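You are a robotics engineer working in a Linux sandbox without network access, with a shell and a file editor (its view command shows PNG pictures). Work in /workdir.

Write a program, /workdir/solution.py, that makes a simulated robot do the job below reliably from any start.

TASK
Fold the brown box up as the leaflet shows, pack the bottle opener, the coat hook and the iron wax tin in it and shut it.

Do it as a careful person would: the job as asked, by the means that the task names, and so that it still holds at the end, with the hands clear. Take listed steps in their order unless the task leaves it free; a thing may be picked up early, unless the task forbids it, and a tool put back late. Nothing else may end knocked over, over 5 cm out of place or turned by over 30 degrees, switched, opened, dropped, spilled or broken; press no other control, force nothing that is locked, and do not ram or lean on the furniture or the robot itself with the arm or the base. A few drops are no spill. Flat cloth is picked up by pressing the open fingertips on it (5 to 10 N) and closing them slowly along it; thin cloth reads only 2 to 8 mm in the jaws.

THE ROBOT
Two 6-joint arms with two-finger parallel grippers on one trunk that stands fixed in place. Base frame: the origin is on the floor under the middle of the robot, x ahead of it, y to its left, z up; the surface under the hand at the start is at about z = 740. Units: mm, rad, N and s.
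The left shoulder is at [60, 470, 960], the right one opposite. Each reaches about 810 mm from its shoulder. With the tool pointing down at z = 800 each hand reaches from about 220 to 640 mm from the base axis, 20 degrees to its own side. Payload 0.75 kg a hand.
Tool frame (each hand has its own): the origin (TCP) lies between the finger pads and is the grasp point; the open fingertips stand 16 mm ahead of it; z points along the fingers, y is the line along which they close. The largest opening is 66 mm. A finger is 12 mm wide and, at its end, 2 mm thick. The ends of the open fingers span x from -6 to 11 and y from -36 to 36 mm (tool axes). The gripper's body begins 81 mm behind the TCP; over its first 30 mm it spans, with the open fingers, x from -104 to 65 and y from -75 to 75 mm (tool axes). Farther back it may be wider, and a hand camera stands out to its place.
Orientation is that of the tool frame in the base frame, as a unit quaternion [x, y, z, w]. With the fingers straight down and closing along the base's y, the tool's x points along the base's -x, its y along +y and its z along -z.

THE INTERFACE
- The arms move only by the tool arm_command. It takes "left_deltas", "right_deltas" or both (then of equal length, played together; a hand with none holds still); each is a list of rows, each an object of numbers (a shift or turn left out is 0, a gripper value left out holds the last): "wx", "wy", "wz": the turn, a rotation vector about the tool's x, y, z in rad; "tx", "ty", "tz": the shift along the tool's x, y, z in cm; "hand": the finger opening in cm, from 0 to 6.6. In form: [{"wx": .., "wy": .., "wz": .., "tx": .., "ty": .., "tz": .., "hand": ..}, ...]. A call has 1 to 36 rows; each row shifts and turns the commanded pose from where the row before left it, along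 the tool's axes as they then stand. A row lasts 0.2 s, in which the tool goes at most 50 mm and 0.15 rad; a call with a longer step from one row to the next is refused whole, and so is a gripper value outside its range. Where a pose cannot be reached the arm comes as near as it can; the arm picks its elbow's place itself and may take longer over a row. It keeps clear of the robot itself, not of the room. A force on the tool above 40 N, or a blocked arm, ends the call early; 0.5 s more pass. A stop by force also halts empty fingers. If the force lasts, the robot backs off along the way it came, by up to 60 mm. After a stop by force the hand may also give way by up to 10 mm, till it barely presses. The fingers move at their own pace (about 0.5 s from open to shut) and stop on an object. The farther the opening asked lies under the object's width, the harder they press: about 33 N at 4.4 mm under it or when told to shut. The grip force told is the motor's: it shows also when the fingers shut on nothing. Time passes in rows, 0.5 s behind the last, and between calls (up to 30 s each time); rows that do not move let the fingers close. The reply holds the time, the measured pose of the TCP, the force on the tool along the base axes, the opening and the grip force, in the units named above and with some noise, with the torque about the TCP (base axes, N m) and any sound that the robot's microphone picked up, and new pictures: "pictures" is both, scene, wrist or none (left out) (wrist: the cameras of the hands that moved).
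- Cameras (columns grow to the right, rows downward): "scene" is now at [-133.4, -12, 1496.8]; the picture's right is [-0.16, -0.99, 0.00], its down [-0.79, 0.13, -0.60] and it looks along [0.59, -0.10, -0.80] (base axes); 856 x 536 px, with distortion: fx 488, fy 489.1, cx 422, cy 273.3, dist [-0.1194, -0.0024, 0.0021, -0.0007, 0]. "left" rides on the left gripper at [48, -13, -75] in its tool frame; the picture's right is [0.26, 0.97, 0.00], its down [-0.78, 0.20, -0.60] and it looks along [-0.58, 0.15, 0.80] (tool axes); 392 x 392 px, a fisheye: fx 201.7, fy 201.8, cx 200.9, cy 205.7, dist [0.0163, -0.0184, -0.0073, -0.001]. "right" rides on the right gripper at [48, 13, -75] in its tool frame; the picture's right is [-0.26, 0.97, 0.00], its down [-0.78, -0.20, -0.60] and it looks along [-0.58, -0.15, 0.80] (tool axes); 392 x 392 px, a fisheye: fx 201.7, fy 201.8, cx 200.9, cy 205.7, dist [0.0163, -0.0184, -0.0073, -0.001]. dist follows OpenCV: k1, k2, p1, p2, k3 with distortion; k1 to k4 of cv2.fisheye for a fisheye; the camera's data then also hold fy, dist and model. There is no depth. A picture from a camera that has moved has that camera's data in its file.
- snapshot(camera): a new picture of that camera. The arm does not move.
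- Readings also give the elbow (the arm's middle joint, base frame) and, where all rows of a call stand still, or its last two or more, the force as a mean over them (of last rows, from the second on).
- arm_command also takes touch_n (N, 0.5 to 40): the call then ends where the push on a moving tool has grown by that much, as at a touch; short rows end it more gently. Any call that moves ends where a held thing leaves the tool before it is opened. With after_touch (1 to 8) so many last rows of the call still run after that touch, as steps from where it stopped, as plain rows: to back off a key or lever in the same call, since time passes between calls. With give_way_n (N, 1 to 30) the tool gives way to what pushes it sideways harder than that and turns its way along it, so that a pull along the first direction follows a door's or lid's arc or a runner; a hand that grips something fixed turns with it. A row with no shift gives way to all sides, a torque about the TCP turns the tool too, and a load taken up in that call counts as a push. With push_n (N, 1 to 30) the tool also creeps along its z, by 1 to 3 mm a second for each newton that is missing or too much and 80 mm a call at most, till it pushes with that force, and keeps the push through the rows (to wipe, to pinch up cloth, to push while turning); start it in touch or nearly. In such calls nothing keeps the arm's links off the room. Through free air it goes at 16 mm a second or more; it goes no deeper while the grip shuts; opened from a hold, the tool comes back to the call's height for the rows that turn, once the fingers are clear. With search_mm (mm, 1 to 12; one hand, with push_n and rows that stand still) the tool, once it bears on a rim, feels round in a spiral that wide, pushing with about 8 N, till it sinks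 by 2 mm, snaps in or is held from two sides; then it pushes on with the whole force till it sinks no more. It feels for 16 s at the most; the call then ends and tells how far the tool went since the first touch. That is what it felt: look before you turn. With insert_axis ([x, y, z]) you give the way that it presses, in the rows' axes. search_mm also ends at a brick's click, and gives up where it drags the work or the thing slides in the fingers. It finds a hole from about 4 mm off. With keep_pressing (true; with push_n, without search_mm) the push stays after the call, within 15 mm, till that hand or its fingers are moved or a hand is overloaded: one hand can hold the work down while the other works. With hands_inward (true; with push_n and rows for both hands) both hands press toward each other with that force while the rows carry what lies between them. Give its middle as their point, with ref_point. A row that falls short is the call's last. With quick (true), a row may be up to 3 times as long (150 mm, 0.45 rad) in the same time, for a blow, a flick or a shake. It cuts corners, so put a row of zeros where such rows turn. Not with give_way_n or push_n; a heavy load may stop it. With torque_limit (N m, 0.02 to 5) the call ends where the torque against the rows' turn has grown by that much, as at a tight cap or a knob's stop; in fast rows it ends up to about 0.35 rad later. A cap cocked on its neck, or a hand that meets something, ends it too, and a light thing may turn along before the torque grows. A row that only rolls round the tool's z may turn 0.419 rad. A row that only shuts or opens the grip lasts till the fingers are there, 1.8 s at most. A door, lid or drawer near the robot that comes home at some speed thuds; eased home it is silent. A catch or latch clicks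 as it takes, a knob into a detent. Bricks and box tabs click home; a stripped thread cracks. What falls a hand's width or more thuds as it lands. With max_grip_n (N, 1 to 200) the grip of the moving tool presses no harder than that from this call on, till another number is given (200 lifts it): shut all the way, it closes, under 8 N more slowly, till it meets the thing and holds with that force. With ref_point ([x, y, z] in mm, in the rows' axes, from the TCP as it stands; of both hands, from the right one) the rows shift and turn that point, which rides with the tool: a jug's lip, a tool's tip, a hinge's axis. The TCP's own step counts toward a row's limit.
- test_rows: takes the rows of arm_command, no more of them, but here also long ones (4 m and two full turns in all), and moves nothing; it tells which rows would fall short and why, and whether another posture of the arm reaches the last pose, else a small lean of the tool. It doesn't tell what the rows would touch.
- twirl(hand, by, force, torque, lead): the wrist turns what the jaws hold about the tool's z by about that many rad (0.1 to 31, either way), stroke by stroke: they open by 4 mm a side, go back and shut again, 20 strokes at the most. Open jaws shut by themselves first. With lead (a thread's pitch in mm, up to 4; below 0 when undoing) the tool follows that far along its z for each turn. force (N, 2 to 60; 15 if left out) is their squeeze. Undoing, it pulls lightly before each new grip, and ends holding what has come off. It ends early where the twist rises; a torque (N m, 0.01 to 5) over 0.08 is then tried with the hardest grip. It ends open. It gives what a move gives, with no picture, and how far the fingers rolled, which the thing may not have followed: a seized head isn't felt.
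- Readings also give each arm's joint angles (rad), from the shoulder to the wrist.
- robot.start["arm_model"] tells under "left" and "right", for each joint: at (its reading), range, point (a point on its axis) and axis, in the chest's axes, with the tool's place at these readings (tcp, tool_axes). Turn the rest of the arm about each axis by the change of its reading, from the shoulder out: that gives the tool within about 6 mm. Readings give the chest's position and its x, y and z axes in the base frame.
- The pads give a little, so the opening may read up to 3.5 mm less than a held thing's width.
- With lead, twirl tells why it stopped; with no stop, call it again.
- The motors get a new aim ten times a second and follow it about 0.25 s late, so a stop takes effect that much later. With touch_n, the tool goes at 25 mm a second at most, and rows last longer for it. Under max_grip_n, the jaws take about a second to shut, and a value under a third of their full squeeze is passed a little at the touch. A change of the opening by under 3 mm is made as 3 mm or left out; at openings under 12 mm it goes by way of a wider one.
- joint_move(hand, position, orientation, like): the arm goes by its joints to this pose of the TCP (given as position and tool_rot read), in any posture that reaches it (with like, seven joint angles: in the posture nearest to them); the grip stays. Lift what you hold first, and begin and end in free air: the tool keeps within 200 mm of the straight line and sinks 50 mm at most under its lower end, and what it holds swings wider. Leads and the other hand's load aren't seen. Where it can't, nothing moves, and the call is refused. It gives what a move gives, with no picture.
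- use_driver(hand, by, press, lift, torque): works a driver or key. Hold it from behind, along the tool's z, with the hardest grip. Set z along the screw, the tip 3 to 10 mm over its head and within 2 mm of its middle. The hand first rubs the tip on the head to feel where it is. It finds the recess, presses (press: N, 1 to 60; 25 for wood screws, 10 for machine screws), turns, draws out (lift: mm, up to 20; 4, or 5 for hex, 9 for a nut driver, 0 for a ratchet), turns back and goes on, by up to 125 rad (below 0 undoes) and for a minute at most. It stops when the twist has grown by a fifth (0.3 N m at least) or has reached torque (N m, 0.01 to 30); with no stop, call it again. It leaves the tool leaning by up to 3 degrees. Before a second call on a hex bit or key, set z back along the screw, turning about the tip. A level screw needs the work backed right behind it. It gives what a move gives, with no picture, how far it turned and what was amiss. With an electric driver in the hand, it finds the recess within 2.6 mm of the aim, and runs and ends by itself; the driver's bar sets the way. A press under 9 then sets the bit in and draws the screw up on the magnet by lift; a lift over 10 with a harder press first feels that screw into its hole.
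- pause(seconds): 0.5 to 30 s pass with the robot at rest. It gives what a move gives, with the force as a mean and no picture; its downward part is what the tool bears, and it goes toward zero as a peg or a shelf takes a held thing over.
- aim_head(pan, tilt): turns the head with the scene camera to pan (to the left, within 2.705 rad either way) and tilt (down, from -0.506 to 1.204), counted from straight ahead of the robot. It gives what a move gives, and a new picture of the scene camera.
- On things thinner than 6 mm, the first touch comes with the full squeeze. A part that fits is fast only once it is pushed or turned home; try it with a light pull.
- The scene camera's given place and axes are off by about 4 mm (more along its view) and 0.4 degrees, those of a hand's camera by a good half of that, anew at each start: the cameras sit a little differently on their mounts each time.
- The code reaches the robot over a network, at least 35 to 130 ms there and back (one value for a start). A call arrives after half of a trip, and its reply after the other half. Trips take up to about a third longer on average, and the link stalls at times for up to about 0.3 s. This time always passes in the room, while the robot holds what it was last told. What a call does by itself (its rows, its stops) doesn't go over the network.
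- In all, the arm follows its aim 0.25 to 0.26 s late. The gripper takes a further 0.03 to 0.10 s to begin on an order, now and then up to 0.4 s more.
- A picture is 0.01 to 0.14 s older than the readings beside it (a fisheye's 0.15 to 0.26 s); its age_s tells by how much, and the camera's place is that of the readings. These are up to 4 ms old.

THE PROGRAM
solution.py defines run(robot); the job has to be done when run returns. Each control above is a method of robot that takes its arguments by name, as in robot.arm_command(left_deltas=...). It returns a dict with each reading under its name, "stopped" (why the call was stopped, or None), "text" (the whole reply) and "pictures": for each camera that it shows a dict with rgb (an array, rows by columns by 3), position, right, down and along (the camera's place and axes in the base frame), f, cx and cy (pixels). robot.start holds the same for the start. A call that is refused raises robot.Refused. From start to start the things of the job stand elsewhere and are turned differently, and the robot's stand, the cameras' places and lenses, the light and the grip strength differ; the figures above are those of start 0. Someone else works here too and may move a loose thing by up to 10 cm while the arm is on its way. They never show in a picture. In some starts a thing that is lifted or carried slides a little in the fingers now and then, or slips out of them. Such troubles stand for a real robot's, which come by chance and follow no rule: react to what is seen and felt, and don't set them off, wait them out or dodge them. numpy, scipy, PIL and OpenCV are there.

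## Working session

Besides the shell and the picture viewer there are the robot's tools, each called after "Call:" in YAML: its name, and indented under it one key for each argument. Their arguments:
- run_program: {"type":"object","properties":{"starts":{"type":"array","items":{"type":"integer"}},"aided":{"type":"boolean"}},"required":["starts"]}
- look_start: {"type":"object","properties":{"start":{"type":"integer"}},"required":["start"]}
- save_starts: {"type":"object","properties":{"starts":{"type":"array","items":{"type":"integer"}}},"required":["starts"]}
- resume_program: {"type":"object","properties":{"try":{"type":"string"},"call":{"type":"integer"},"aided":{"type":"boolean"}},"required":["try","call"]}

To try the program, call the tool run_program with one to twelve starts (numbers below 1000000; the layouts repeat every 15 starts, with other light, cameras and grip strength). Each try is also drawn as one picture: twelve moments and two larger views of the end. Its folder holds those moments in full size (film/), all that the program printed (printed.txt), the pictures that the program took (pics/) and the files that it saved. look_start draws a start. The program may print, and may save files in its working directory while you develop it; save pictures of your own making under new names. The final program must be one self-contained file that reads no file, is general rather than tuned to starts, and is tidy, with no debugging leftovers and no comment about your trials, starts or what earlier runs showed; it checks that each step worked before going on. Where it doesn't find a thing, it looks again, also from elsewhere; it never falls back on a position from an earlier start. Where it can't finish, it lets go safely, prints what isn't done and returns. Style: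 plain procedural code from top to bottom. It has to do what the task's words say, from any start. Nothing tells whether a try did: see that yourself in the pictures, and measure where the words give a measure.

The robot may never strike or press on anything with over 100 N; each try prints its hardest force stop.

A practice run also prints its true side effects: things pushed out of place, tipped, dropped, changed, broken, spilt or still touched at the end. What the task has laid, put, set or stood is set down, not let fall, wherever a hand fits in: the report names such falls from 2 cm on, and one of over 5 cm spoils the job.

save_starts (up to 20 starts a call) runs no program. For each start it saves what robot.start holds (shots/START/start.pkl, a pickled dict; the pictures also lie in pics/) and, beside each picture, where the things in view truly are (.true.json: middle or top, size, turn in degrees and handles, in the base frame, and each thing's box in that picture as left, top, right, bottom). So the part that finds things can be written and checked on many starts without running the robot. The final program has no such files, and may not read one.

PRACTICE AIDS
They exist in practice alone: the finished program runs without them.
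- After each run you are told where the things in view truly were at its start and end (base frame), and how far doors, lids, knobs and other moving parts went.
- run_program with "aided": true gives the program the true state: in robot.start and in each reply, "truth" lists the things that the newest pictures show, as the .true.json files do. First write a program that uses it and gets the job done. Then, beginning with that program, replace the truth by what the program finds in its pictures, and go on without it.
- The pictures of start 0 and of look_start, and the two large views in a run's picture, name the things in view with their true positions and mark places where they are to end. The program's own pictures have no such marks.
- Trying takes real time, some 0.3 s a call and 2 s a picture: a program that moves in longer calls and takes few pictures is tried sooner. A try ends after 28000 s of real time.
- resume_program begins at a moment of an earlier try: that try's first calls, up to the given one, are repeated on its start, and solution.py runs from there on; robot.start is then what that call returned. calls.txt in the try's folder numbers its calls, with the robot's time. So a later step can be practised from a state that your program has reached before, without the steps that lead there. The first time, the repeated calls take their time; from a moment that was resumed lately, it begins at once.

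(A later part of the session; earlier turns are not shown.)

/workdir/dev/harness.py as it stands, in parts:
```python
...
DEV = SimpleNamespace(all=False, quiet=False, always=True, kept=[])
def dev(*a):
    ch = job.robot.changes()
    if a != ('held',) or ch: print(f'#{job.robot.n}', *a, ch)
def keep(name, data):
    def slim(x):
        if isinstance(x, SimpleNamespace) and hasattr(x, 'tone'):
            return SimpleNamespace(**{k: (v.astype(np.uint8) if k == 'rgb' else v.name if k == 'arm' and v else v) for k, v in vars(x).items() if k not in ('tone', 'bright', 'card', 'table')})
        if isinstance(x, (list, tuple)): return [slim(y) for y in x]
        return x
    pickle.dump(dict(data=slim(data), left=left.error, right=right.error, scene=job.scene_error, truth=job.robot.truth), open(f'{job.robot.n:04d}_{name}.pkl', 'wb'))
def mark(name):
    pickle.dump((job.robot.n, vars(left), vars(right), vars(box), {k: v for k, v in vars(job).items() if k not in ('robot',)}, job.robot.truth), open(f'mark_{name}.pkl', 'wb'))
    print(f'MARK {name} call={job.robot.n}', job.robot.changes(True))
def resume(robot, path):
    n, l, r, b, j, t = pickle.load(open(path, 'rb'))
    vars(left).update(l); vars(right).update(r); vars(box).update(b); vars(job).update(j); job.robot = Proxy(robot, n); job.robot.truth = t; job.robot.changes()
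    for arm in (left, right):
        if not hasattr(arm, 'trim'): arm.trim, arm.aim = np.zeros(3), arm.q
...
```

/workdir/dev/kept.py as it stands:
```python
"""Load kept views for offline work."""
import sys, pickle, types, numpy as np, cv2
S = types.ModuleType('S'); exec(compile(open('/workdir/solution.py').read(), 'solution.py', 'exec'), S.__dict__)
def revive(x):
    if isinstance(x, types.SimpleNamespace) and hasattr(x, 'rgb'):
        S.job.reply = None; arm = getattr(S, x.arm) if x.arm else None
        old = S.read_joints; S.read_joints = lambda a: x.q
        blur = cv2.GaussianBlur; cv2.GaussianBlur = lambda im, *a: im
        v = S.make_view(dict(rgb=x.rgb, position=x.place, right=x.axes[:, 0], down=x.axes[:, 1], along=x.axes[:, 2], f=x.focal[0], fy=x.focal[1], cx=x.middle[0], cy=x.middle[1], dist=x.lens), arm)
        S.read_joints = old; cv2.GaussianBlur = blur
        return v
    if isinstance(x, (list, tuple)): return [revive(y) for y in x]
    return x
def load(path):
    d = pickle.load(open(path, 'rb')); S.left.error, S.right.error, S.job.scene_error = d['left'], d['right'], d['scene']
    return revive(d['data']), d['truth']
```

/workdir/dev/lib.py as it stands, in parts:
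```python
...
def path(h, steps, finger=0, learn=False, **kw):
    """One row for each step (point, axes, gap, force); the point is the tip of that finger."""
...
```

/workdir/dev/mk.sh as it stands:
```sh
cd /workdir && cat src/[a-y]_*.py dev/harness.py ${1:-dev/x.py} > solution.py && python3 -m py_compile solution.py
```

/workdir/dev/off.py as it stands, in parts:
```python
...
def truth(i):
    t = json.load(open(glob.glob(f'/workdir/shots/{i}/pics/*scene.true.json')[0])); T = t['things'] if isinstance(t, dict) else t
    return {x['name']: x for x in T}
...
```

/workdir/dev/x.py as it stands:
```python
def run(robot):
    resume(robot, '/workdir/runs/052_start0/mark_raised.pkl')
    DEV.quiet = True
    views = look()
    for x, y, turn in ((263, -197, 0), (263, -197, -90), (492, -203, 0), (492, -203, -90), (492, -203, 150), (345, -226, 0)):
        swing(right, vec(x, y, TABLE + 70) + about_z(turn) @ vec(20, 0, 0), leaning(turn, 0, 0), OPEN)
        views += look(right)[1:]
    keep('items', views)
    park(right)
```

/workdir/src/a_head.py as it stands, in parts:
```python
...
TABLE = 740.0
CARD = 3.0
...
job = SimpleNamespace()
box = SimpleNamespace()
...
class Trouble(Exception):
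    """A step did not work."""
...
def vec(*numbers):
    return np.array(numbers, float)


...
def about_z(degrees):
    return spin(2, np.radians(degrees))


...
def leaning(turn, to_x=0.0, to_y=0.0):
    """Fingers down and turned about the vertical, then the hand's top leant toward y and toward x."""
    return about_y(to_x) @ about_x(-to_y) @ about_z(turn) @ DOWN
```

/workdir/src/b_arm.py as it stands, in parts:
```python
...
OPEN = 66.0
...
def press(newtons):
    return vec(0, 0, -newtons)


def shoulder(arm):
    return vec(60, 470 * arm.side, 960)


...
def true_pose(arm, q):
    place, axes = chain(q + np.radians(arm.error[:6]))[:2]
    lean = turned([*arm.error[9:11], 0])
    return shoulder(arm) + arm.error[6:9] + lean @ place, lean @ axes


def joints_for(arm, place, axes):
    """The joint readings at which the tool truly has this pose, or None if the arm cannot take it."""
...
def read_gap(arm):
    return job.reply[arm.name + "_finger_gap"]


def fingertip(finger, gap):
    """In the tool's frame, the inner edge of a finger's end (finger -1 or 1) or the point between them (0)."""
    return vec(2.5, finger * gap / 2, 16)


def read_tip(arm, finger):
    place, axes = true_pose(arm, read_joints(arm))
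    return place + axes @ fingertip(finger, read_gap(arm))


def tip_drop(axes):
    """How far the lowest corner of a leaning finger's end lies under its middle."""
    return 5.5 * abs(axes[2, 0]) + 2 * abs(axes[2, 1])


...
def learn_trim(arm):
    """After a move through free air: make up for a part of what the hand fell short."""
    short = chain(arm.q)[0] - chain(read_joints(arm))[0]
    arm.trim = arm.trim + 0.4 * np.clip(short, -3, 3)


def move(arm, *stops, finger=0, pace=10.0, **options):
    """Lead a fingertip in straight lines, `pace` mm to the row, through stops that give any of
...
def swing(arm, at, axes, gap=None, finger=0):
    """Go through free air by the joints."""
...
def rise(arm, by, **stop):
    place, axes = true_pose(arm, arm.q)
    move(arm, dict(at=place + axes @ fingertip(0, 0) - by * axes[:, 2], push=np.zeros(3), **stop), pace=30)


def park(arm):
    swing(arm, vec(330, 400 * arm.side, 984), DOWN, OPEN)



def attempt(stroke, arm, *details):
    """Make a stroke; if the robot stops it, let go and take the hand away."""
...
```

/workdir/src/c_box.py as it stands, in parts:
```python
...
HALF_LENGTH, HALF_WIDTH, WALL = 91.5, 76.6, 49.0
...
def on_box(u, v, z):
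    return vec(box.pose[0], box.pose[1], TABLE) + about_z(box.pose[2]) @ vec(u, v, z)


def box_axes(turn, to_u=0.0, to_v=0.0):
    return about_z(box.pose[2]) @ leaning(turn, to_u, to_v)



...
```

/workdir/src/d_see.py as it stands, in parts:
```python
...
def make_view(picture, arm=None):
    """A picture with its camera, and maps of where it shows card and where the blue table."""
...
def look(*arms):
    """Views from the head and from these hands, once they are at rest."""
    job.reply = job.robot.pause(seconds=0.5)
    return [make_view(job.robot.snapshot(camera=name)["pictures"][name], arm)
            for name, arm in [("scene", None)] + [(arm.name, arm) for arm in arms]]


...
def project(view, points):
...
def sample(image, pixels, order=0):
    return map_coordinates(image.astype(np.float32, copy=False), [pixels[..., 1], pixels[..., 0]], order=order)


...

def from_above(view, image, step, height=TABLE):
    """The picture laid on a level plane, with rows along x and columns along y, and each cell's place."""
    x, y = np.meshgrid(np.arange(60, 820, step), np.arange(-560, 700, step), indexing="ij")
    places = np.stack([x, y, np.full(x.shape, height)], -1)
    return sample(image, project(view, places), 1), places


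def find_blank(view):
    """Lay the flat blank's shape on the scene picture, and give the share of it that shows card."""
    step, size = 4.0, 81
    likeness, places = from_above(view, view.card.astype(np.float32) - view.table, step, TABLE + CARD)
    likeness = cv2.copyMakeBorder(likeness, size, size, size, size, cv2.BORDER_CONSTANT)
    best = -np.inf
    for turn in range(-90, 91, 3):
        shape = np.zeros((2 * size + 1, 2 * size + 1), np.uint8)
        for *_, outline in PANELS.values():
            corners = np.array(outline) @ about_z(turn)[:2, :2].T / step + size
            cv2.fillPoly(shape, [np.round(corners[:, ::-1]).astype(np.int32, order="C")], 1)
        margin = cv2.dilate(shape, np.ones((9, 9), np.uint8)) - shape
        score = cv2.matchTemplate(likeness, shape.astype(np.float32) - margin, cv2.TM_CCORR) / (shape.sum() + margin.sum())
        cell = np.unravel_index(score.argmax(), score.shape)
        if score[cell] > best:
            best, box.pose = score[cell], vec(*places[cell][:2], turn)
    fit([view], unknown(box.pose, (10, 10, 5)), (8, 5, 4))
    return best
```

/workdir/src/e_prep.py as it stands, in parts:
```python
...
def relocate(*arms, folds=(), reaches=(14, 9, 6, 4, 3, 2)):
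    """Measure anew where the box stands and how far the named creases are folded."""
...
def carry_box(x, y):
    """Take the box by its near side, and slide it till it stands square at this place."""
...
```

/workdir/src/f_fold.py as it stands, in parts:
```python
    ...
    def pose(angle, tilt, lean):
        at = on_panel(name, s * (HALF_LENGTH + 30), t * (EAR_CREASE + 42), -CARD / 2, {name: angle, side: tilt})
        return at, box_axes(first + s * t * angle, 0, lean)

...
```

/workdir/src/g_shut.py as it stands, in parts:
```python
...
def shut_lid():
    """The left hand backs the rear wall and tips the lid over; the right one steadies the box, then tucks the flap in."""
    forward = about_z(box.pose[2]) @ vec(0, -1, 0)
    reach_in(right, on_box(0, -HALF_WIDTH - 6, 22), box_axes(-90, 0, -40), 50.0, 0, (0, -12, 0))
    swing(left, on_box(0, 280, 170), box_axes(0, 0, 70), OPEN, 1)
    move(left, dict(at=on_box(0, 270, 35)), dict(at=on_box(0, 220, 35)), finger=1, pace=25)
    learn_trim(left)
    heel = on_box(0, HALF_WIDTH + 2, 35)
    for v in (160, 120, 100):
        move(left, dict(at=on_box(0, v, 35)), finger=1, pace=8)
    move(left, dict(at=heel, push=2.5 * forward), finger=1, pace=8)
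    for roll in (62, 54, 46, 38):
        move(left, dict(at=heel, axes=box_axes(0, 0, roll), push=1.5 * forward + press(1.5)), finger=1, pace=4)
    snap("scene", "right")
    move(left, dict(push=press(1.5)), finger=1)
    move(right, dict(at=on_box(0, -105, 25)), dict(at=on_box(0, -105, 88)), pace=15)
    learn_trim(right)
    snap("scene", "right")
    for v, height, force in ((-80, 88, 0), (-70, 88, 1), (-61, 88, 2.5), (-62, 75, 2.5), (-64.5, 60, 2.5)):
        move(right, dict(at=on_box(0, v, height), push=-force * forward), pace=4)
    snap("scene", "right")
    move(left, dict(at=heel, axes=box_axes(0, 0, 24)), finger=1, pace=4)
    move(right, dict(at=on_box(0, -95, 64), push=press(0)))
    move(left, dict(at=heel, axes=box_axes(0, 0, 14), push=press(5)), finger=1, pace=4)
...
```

View /workdir/pics/m.png

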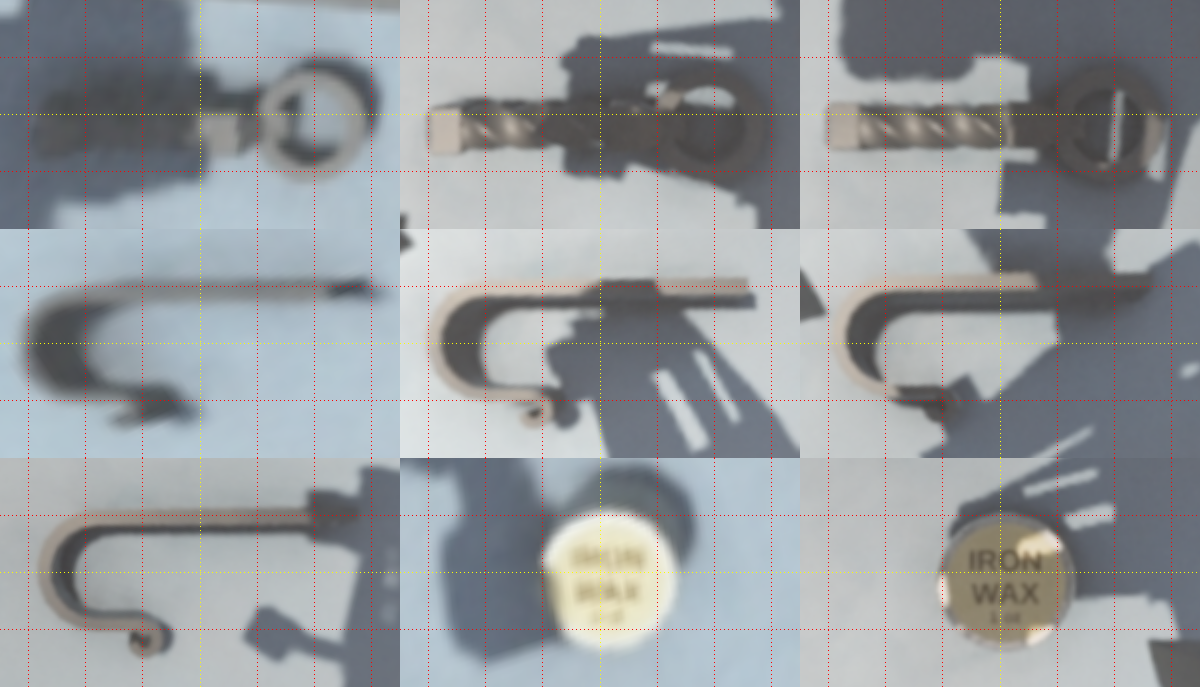

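View /workdir/pics/a.png

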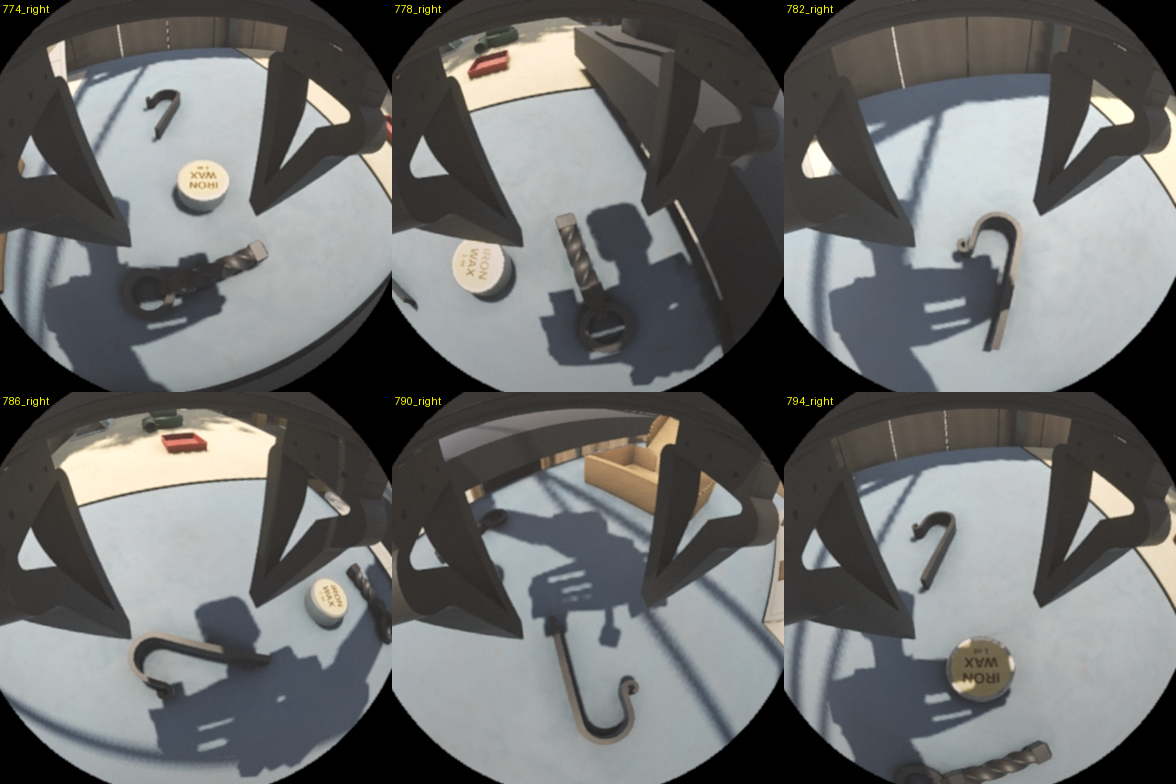

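```bash
cd /workdir; python3 - <<'E'
s=open('src/d_see.py').read()
old=s[s.index("def from_above("):s.index("def find_blank(")]
new='''def from_above(view, image, step, height, area):
    """The picture laid on a level area (least and most x, least and most y), with rows along x, and each cell's place."""
    x, y = np.meshgrid(np.arange(*area[:2], step), np.arange(*area[2:], step), indexing="ij")
    places = np.stack([x, y, np.full(x.shape, height)], -1)
    return sample(image, project(view, places), 1), places


'''
s=s.replace(old,new).replace("step, TABLE + CARD)\n","step, TABLE + CARD, (60, 820, -560, 700))\n")
open('src/d_see.py','w').write(s)
E
cat > src/h_pack.py <<'E'


# ---------------------------------------------------------------- packing

def arc(a, b, radius, begin, end):
    return [(a + radius * np.cos(t), b + radius * np.sin(t)) for t in np.radians(np.linspace(begin, end, 13))]


# Seen from above, each thing is a few strokes (points, width). It is gripped at a point across a width, and has
# its place (u, v, turn) in the box.
THINGS = {
    "bottle opener": SimpleNamespace(strokes=[([(-51, 0), (14, 0)], 16), (arc(38.5, 0, 15.5, 0, 360), 9)],
                                     grip=(3, 0), width=13, place=(-46, 4, 90)),
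    "coat hook": SimpleNamespace(strokes=[([(51, 21), *arc(-33, 2, 19, 90, 270), (-19, -17), (-19, -22)], 9)],
                                 grip=(-4, 21), width=5, place=(31, 4, -90)),
    "iron wax tin": SimpleNamespace(strokes=[([(0, 0), (0, 0)], 52)], grip=(0, 0), width=48, place=(3, -18, 90)),
}
BESIDE_BOX = (170, 780, -450, 120)


def thing_shape(name, turn, step, size, wider=0):
    shape = np.zeros((2 * size + 1, 2 * size + 1), np.uint8)
    for points, width in THINGS[name].strokes:
        cells = np.array(points, float) @ about_z(turn)[:2, :2].T / step + size
        cv2.polylines(shape, [np.round(16 * cells[:, ::-1]).astype(np.int32, order="C")], False, 255,
                      int((width + wider) / step), cv2.LINE_AA, 4)
    return shape.astype(np.float32) / 255


def find_things(view, names, area):
    """Lay the things' shapes on what differs in colour from the table: for each, how well it fits and its pose."""
    step, size = 1.5, 48
    (tone, places), (bright, _) = (from_above(view, image, step, TABLE + 9, area) for image in (view.tone, view.bright))
    shade = 0.07 * np.clip(2 - 2 * bright / np.percentile(bright, 70), 0, 1)
    likeness = np.clip((tone + shade - np.percentile((tone + shade)[bright > 20], 30) - 0.035) / 0.05, 0, 1).astype(np.float32)
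    likeness[bright < 5] = 0.3
    likeness = cv2.copyMakeBorder(likeness, size, size, size, size, cv2.BORDER_REPLICATE)
    found = {}
    for name in sorted(names, key=lambda name: -THINGS[name].width):
        def match(turn):
            shape = thing_shape(name, turn, step, size)
            margin = thing_shape(name, turn, step, size, 24) - thing_shape(name, turn, step, size, 8)
            score = cv2.matchTemplate(likeness, shape / shape.sum() - margin / margin.sum(), cv2.TM_CCORR)
            return score.max(), turn, np.unravel_index(score.argmax(), score.shape)

        turn = max(map(match, range(0, 360, 8)))[1]
        score, turn, (row, column) = max(map(match, np.arange(turn - 6, turn + 7, 1.5)))
        found[name] = score, vec(*places[row, column][:2], turn)
        if score > 0.5:
            likeness[row:row + 2 * size + 1, column:column + 2 * size + 1] *= 1 - thing_shape(name, turn, step, size, 10)
    DEV.like = likeness
    return found
E
sh dev/mk.sh; cat > /tmp/t.py <<'E'
import sys,glob,json,time; sys.path.insert(0,'dev')
from kept import *
np.set_printoptions(precision=0,suppress=True)
def show(tag,f,T):
    print(tag,*[f"{n[:4]} {s:.2f} {p[:2]-T[n]['centre'][:2]} {((p[2]-T[n]['yaw']+180)%360-180 if 'tin' not in n else 0):.0f} |" for n,(s,p) in f.items() if n in T])
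views,T=load(glob.glob('runs/053_start0/*items.pkl')[0])
ims=[]
for i,v in enumerate(views):
    c=[None,'bottle opener','bottle opener','coat hook','coat hook','coat hook','iron wax tin'][i]
    area=S.BESIDE_BOX if i==0 else (T[c]['centre'][0]-120,T[c]['centre'][0]+120,T[c]['centre'][1]-120,T[c]['centre'][1]+120)
    t=time.time(); f=S.find_things(v,S.THINGS if i==0 else [c],area); show(f'{i} {time.time()-t:.1f}s',f,T)
    S.find_things(v,[],area); ims.append(cv2.resize(S.DEV.like[48:-48,48:-48][::-1,::-1],(200,200)))
S.job.scene_error=np.zeros(6)
for k in range(15):
    st=pickle.load(open(f'shots/{k}/start.pkl','rb')); T={t['name']:t for t in json.load(open(f'shots/{k}/pics/000_scene.true.json'))['things']}
    v=S.make_view(st['pictures']['scene']); show(k,S.find_things(v,S.THINGS,S.BESIDE_BOX),T)
    S.find_things(v,[],S.BESIDE_BOX); ims.append(cv2.resize(S.DEV.like[48:-48,48:-48][::-1,::-1],(200,200)))
ims+=[ims[0]*0]*2
cv2.imwrite('pics/m.png',255*np.vstack([np.hstack(ims[i:i+8]) for i in (0,8,16)]))
E
python3 /tmp/t.py
```

```text
0 0.3s iron 0.89 [ 4. -0.] 0 | bott 0.80 [2. 0.] -0 | coat 0.74 [0. 2.] 0 |
1 0.0s bott 0.87 [ 3. -2.] 1 |
2 0.0s bott 0.89 [ 4. -2.] 1 |
3 0.0s coat 0.83 [2. 3.] 0 |
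4 0.0s coat 0.83 [2. 2.] 0 |
5 0.0s coat 0.76 [0. 3.] 0 |
6 0.0s iron 0.92 [4. 2.] 0 |
0 iron 0.93 [-6. -0.] 0 | bott 0.91 [-10.  -1.] 1 | coat 0.72 [-13.   2.] 0 |
1 iron 0.85 [10. -8.] 0 | bott 0.84 [ 6. -6.] -2 | coat 0.85 [12. -8.] 2 |
2 iron 0.90 [10.  0.] 0 | bott 0.94 [4. 2.] 0 | coat 0.83 [11.  0.] -2 |
3 iron 0.91 [-2.  8.] 0 | bott 0.83 [-6.  9.] 0 | coat 0.92 [1. 6.] 2 |
4 iron 0.88 [14. -0.] 0 | bott 0.90 [9. 1.] -0 | coat 0.83 [12.  2.] 0 |
5 iron 0.91 [-2.  8.] 0 | bott 0.90 [-4.  8.] 0 | coat 0.82 [-3.  7.] -1 |
6 iron 0.85 [15. -6.] 0 | bott 0.92 [ 8. -2.] 1 | coat 0.74 [14. -0.] -3 |
7 iron 0.89 [-2.  1.] 0 | bott 0.67 [ 402. -145.] -173 | coat 0.84 [-6. -1.] -1 |
8 iron 0.87 [-1. -2.] 0 | bott 0.95 [-4. -2.] -1 | coat 0.67 [ 1. -3.] -4 |
9 iron 0.89 [21.  0.] 0 | bott 0.94 [12.  2.] -2 | coat 0.90 [14.  6.] -4 |
10 iron 0.85 [8. 3.] 0 | bott 0.90 [-0.  3.] 2 | coat 0.90 [4. 0.] 2 |
11 iron 0.82 [10.  6.] 0 | bott 0.91 [4. 8.] 0 | coat 0.72 [6. 9.] -0 |
12 iron 0.92 [10.  1.] 0 | bott 0.91 [7. 2.] -0 | coat 0.71 [10.  1.] 2 |
13 iron 0.85 [14.  0.] 0 | bott 0.94 [7. 4.] -1 | coat 0.64 [13.  4.] -4 |
14 iron 0.89 [ 2. -1.] 0 | bott 0.83 [-4.  2.] 0 | coat 0.78 [-1.  2.] -1 |[ WARN:0@6.185] global loadsave.cpp:1063 imwrite_ Unsupported depth image for selected encoder is fallbacked to CV_8U.
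```

View /workdir/pics/m.png

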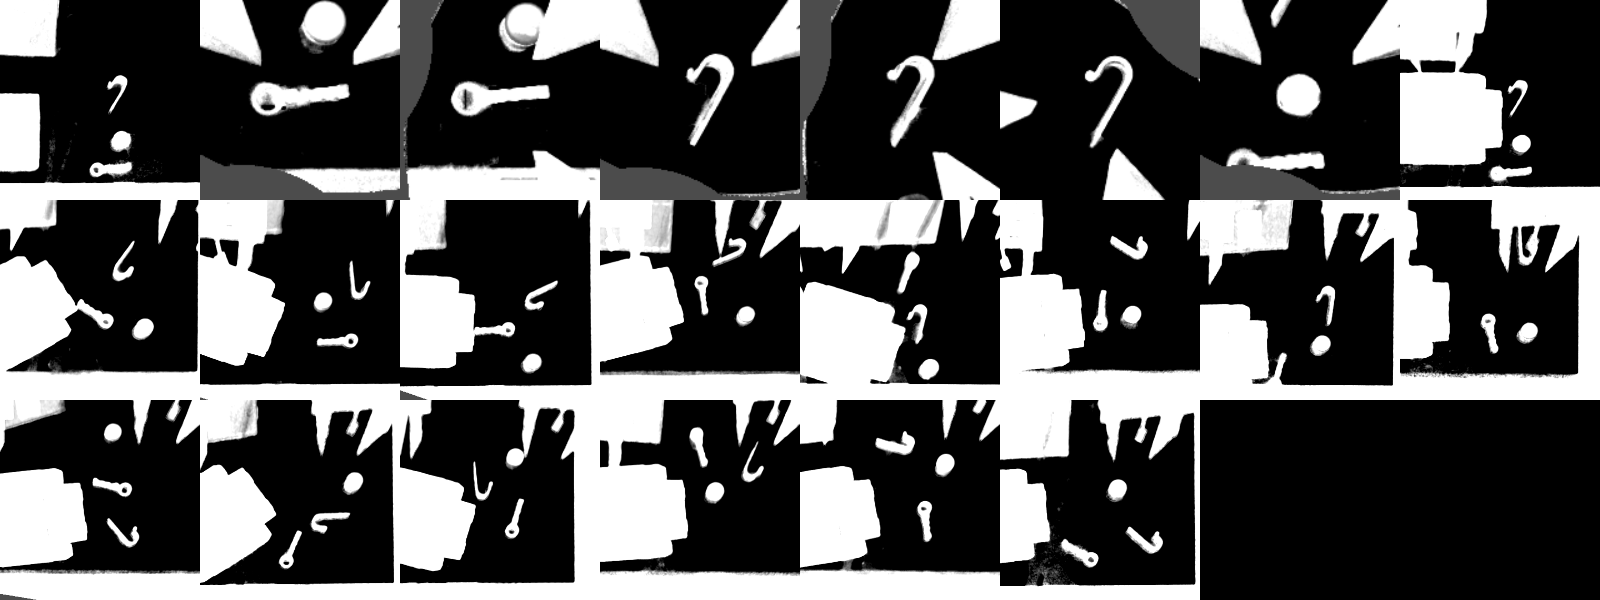

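```bash
cd /workdir; python3 - <<'E'
s=open('src/h_pack.py').read()
old=s[s.index("def find_things("):s.index("    likeness = cv2.copyMakeBorder(likeness")]
new='''def clear_of_fingers(view):
    """The part of a hand's picture that its open fingers and the lens's rim leave free."""
    clear = (view.bright > 5).astype(np.uint8)
    if view.arm:
        place, axes = true_pose(view.arm, view.q)
        for finger in (-1, 1):
            corners = [(2 + x * (7 + 0.33 * depth), finger * y, 18 - depth)
                       for depth in (0, 30, 60, 85) for x in (-1, 1) for y in (31 + 0.1 * depth, 38 + 0.45 * depth)]
            cv2.fillConvexPoly(clear, cv2.convexHull(project(view, place + np.array(corners) @ axes.T).astype(np.int32)), 0)
    return clear


def find_things(view, names, area):
    """Lay the things' shapes on what differs in colour from the table: for each, how well it fits and its pose."""
    step, size = 1.5, 48
    (tone, places), (bright, _), (clear, _) = (from_above(view, image, step, TABLE + 9, area)
                                               for image in (view.tone, view.bright, clear_of_fingers(view)))
    clear = clear > 0.9
    tone += 0.07 * np.clip(2 - 2 * bright / np.percentile(bright[clear], 70), 0, 1)
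    likeness = np.where(clear, np.clip((tone - np.percentile(tone[clear], 30) - 0.035) / 0.05, 0, 1), 0.3).astype(np.float32)
'''
s=s.replace(old,new)
s+='''

def on_thing(name, pose, height):
    """The place at which a thing with this pose is gripped."""
    return vec(*pose[:2], TABLE + height) + about_z(pose[2]) @ vec(*THINGS[name].grip, 0)


def can_grip(at, axes):
    """Whether the right hand reaches this place and the air above it, with its body off the robot's stand."""
    body = at + np.array([(-115, 0, -111), (70, 0, -86), (0, 75, -92), (0, -75, -92)]) @ axes.T
    return (np.all((body[:, 0] > 185) | (body[:, 2] > 860)) and
            all(joints_for(right, at + vec(3, 3, height) - axes @ fingertip(0, 0), axes) is not None for height in (0, 80)))


def grip_turns(name, pose):
    """The turns of the hand at which it can take the thing, the least first."""
    turns = range(0, 360, 45) if name == "iron wax tin" else (pose[2], pose[2] + 180)
    return sorted(turns, key=lambda turn: abs((turn + 225) % 360 - 180))


def any_grip(name, pose):
    """The hand's axes for taking a thing where it lies, leaning toward the shoulder as little as will do."""
    at = on_thing(name, pose, 3)
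    back = (shoulder(right) - at)[:2] / np.linalg.norm((shoulder(right) - at)[:2])
    for lean in range(0, 50, 3):
        for turn in grip_turns(name, pose):
            if can_grip(at, leaning(turn, *(lean * back))):
                return leaning(turn, *(lean * back))
    raise Trouble(f"the {name} lies out of reach")


def way_into_box(name, pose):
    """The hand's axes and place for taking the thing, and for setting it down in the box, or None."""
    u, v, turn = THINGS[name].place
    goal = vec(*on_box(u, v, 0)[:2], box.pose[2] + turn)
    for lean in range(0, 22, 3):
        for end in (box_axes(-90, 0, -lean), box_axes(90, 0, -lean)):
            for begin_turn in range(0, 360, 30) if name == "iron wax tin" else [pose[2]]:
                way = on_thing(name, pose, 3), about_z(begin_turn - goal[2]) @ end, on_thing(name, goal, CARD + 3), end
                if can_grip(*way[:2]) and can_grip(*way[2:]):
                    return way
    return None


def way_nearer(name, pose, others):
    """The same for setting it down on a free spot of the table that is easy to reach."""
    axes = any_grip(name, pose)
    spots = [vec(x, y, pose[2]) for x in range(330, 460, 30) for y in range(-380, -170, 30)]
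    spots = [spot for spot in spots if can_grip(on_thing(name, spot, 3), axes)]
    if not spots:
        raise Trouble(f"there is no spot to which the {name} can be moved")
    spot = max(spots, key=lambda spot: min([170] + [np.linalg.norm(spot[:2] - other[:2]) for other in others]) - abs(spot[1] + 240) / 20)
    return on_thing(name, pose, 3), axes, on_thing(name, spot, 3), axes


def look_down(at, axes):
    swing(right, at, axes, OPEN)
    job.reply = job.robot.pause(seconds=0.5)
    return make_view(job.robot.snapshot(camera="right")["pictures"]["right"], right)


def seek(name, names):
    """Find a thing on the table, from the head or else from the hand, and make sure of it from right above."""
    for lookout in (None, (330, -190, 180), (480, -230, 0), (330, -330, 150), (400, -120, -70)):
        if lookout:
            view = look_down(vec(*lookout[:2], TABLE + 200), leaning(lookout[2]))
        else:
            park(right)
            view = look()[0]
        found = find_things(view, names, BESIDE_BOX)
        dev("found", *(f"{n[:4]} {s:.2f} {p}" for n, (s, p) in found.items()))
        score, pose = found[name]
        for _ in range(3):
            if score < 0.55:
                break
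            way, before = way_into_box(name, pose), pose
            view = look_down(on_thing(name, pose, 80), way[1] if way else any_grip(name, pose))
            score, pose = find_things(view, names, (pose[0] - 150, pose[0] + 150, pose[1] - 150, pose[1] + 150))[name]
            dev("close", f"{score:.2f}", pose)
            keep("close", view)
            if score > 0.62 and np.linalg.norm(pose[:2] - before[:2]) < 25:
                return pose, [other for key, (fits, other) in found.items() if key != name and fits > 0.55]
    raise Trouble(f"the {name} is not to be seen")


def carry_thing(arm, name, begin, begin_axes, end, end_axes):
    """Take a thing and set it down; gives whether it was still in the fingers then."""
    width = THINGS[name].width
    gap = min(width + 24, OPEN)

    def holds():
        return width - 5 < read_gap(arm) < width + 5 and read_gap(arm) > 1.2

    begin = begin + vec(0, 0, tip_drop(begin_axes) + gap / 2 * abs(begin_axes[2, 1]))
    end = end + vec(0, 0, tip_drop(end_axes) + gap / 2 * abs(end_axes[2, 1]))
    swing(arm, begin + vec(0, 0, 70), begin_axes, gap)
    move(arm, dict(at=begin + vec(0, 0, 26)), pace=20)
    learn_trim(arm)
    move(arm, dict(at=begin), pace=7)
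    if read_tip(arm, 0)[2] < begin[2] + 6:
        move(arm, dict(gap=0.0), pace=OPEN, max_grip_n=30)
        job.reply = job.robot.pause(seconds=1)
        dev("gripped", read_gap(arm))
    for at, axes in ((begin + vec(0, 0, 72), begin_axes), (end + vec(0, 0, 68), end_axes)):
        if holds():
            swing(arm, at, axes)
    if holds():
        keep("carried", look(arm))
        move(arm, dict(at=end + vec(0, 0, 8)), pace=12)
        move(arm, dict(at=end, push=press(3)), pace=3)
        dev("set", read_gap(arm), read_tip(arm, 0) - end)
    done = holds()
    move(arm, dict(gap=min(read_gap(arm) + 14, OPEN)), pace=OPEN)
    job.reply = job.robot.pause(seconds=0.5)
    rise(arm, 75)
    return done


def pack(name, names):
    """Put one of the things that still lie on the table into the box."""
    for _ in range(8):
        pose, others = seek(name, names)
        way = way_into_box(name, pose)
        if attempt(carry_thing, right, name, *(way or way_nearer(name, pose, others))) and way:
            keep("packed", [look_down(way[2] + vec(0, 0, 75), way[3])] + look())
            return
    raise Trouble(f"the {name} is not packed")
'''
open('src/h_pack.py','w').write(s)
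s=open('src/g_shut.py').read()
s=s.replace("on_box(0, -HALF_WIDTH - 6, 22)","on_box(0, -HALF_WIDTH - 6, 38)").replace("dict(at=on_box(0, -105, 25)), dict(at=on_box(0, -105, 88))","dict(at=on_box(0, -105, 41)), dict(at=on_box(0, -105, 88))")
open('src/g_shut.py','w').write(s)
E
cat > dev/x.py <<'E'
def run(robot):
    resume(robot, '/workdir/runs/052_start0/mark_raised.pkl')
    carry_box(345, 40); relocate(left); park(left)
    names = list(THINGS)
    while names:
        pack(names[0], names); names.pop(0)
        dev(*(f"{n[:4]} {job.robot.truth[n]['centre']} {job.robot.truth[n]['yaw']}" for n in THINGS))
    park(right); relocate(); mark('packed')
E
sh dev/mk.sh; python3 /tmp/t.py 2>&1 | head -7
```

```text
[ WARN:0@6.775] global loadsave.cpp:1063 imwrite_ Unsupported depth image for selected encoder is fallbacked to CV_8U.
0 0.3s iron 0.89 [ 4. -0.] 0 | bott 0.80 [2. 0.] -0 | coat 0.74 [0. 2.] 0 |
1 0.0s bott 0.87 [ 3. -2.] 1 |
2 0.0s bott 0.90 [ 4. -2.] 1 |
3 0.0s coat 0.84 [2. 3.] 0 |
4 0.0s coat 0.84 [2. 2.] 0 |
5 0.0s coat 0.76 [0. 3.] 0 |
```

Call:
resume_program:
  try: "052_start0"
  call: 699
  aided: true

```text
start 0: the program ran to its end; ended at 1466 s after 112 calls; force stops 0; side effects: none; picture: runs/054_start0/film.png
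truly, at the start (base frame, mm): brown box middle [433.0, 10.0, 741.0], turned -1.0 degrees; bottle opener middle [263.0, -197.0, 748.0], turned 95.0 degrees; brown box inside top [433.0, 11.0, 743.0], turned -1.0 degrees; coat hook middle [492.0, -203.0, 749.0], turned 150.0 degrees; iron wax tin middle [345.0, -226.0, 749.0], turned 75.0 degrees; brown box left side middle [317.0, 11.0, 741.0], turned to 0.0 degrees (shut 90.0, open 0.0); brown box left front ear middle [316.0, -92.0, 741.0], turned to -0.0 degrees (shut 90.0, open 0.0); brown box left back ear middle [318.0, 111.0, 741.0], turned to 0.0 degrees (shut 90.0, open 0.0); brown box front wall middle [432.0, -92.0, 741.0], turned to -0.0 degrees (shut 90.0, open 0.0); brown box back wall middle [434.0, 111.0, 741.0], turned to -0.0 degrees (shut 90.0, open 0.0); brown box wall top middle [431.0, -120.0, 741.0], turned to -0.0 degrees (shut 90.0, open 0.0); brown box inner wall middle [431.0, -147.0, 741.0], turned to -0.0 degrees (shut 90.0, open 0.0); brown box right side middle [549.0, 8.0, 741.0], turned to 0.0 degrees (shut 90.0, open 0.0); brown box left lid wing middle [329.0, 211.0, 741.0], turned to 0.0 degrees (shut 90.0, open 0.0); brown box right front ear middle [548.0, -94.0, 741.0], turned to -0.0 degrees (shut 90.0, open 0.0); brown box lid middle [435.0, 207.0, 741.0], turned to 0.0 degrees (shut 90.0, open 0.0)
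truly, at the end (base frame, mm): brown box middle [342.0, 42.0, 741.0], turned 0.0 degrees; bottle opener middle [294.0, 43.0, 751.0], turned 90.0 degrees; brown box inside top [342.0, 43.0, 743.0], turned 0.0 degrees; coat hook middle [369.0, 46.0, 752.0], turned -89.0 degrees; iron wax tin middle [342.0, 23.0, 752.0], turned 166.0 degrees; brown box lid flap middle [341.0, 256.0, 879.0], turned to 85.5 degrees (shut 90.0, open 0.0); brown box lid middle [341.0, 212.0, 817.0], turned to -0.1 degrees (shut 90.0, open 0.0); brown box left lid wing middle [255.0, 202.0, 834.0], turned to 91.2 degrees (shut 90.0, open 0.0); brown box right lid wing middle [425.0, 203.0, 834.0], turned to 100.1 degrees (shut 90.0, open 0.0); brown box back wall middle [342.0, 137.0, 757.0], turned to 38.9 degrees (shut 90.0, open 0.0); brown box left back ear middle [277.0, 115.0, 766.0], turned to 89.9 degrees (shut 90.0, open 0.0); brown box right back ear middle [406.0, 115.0, 767.0], turned to 89.8 degrees (shut 90.0, open 0.0); scrap tray middle [377.0, -730.0, 752.0], turned -90.0 degrees; brown box wall top middle [342.0, -32.0, 791.0], turned to 82.6 degrees (shut 90.0, open 0.0); brown box front wall middle [342.0, -35.0, 766.0], turned to 89.5 degrees (shut 90.0, open 0.0); brown box left side middle [250.0, 41.0, 766.0], turned to 89.0 degrees (shut 90.0, open 0.0)
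truly, parts that move: brown box left side turns from 90 (shut) to 0 (open) degrees: 0 at the start, 0 to 89 on the way, 89 at the end; brown box left front ear turns from 90 (shut) to 0 (open) degrees: -0 at the start, -0 to 89.6 on the way, 89.6 at the end; brown box left back ear turns from 90 (shut) to 0 (open) degrees: 0 at the start, 0 to 89.9 on the way, 89.9 at the end; brown box front wall turns from 90 (shut) to 0 (open) degrees: -0 at the start, -0 to 89.5 on the way, 89.5 at the end; brown box back wall turns from 90 (shut) to 0 (open) degrees: -0 at the start, -0 to 39.7 on the way, 38.9 at the end; brown box wall top turns from 90 (shut) to 0 (open) degrees: -0 at the start, -0 to 82.6 on the way, 82.6 at the end; brown box inner wall turns from 90 (shut) to 0 (open) degrees: -0 at the start, -0 to 96.6 on the way, 96.5 at the end; brown box right side turns from 90 (shut) to 0 (open) degrees: 0 at the start, 0 to 88.8 on the way, 88.8 at the end
 702l [-92 -0 27] e[-1 1 -1] F2 g2.2/16 box=361,87,1/0/0
 703l [-92 0 28] e[1 -0 0] F1 g2.2/17 box=342,42,2/0/1
 704l [-92 -0 28] e[1 -2 0] F2 g24.1/0 box=342,42,0/0/0 back=39.0
#708 seen 196 [344.1  40.8   0.8] 
#712 found iron 0.88 [ 348.5 -226.5  358. ] bott 0.81 [ 264.5 -196.5   94.5] coat 0.74 [ 494.  -201.   150.5] 
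#715 close 0.44 [ 167.  -165.   260.5] 
#718 found iron 0.86 [ 348.5 -223.5  358. ] bott 0.82 [ 267.5 -198.    96. ] coat 0.37 [387.5 -18.  181. ] 
#721 close 0.43 [ 168.5 -127.5   96. ] 
#724 found iron 0.95 [ 348.5 -225.   358. ] bott 0.52 [429.5  15.   94.5] coat 0.76 [ 494. -201.  149.] 
#727 found iron 0.93 [ 347.  -223.5  358. ] bott 0.85 [ 267.5 -201.    96. ] coat 0.92 [ 492.5 -202.5  150.5] 
#730 close 0.42 [ 167. -132.   96.] 
#733 found iron 0.81 [ 350. -225.  358.] bott 0.77 [ 267.5 -195.    96. ] coat 0.47 [ 495.5 -202.5  150.5] 
#736 close 0.89 [ 266. -198.   96.] 
#741 gripped 15.4 
#748 set 15.4 [ 0.1 -1.3 -0.9] 
#756 bott [294.0, 43.0, 751.0] 90.0 coat [492.0, -203.0, 749.0] 150.0 iron [345.0, -226.0, 749.0] 75.0 
#759 found iron 0.88 [ 348.5 -226.5  358. ] coat 0.75 [ 494.  -201.   150.5] 
#762 close 0.75 [ 492.5 -201.   150.5] 
#767 gripped 4.5 
#774 set 4.5 [-1.7 -0.7 -0.4] 
#782 bott [294.0, 43.0, 751.0] 90.0 coat [369.0, 46.0, 752.0] -89.0 iron [345.0, -226.0, 749.0] 75.0 
#785 found iron 0.89 [ 348.5 -226.5  358. ] 
#788 close 0.94 [ 347. -225.  358.] 
#793 gripped 47.3 
#800 set 47.3 [-1.8 -0.2  0.1] 
#808 bott [294.0, 43.0, 751.0] 90.0 coat [369.0, 46.0, 752.0] -89.0 iron [342.0, 23.0, 752.0] 166.0 
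#811 seen 284 [342.4  39.8   0.6] 
MARK packed call=811 box=342,42,0/0/0 back=38.9 front=89.5 inner=96.5 nbe=89.9 nfe=89.6 nw=91.2 near=89.0 flap=85.5 fbe=89.8 ffe=89.6 fw=100.1 far=88.8 top=82.6
```

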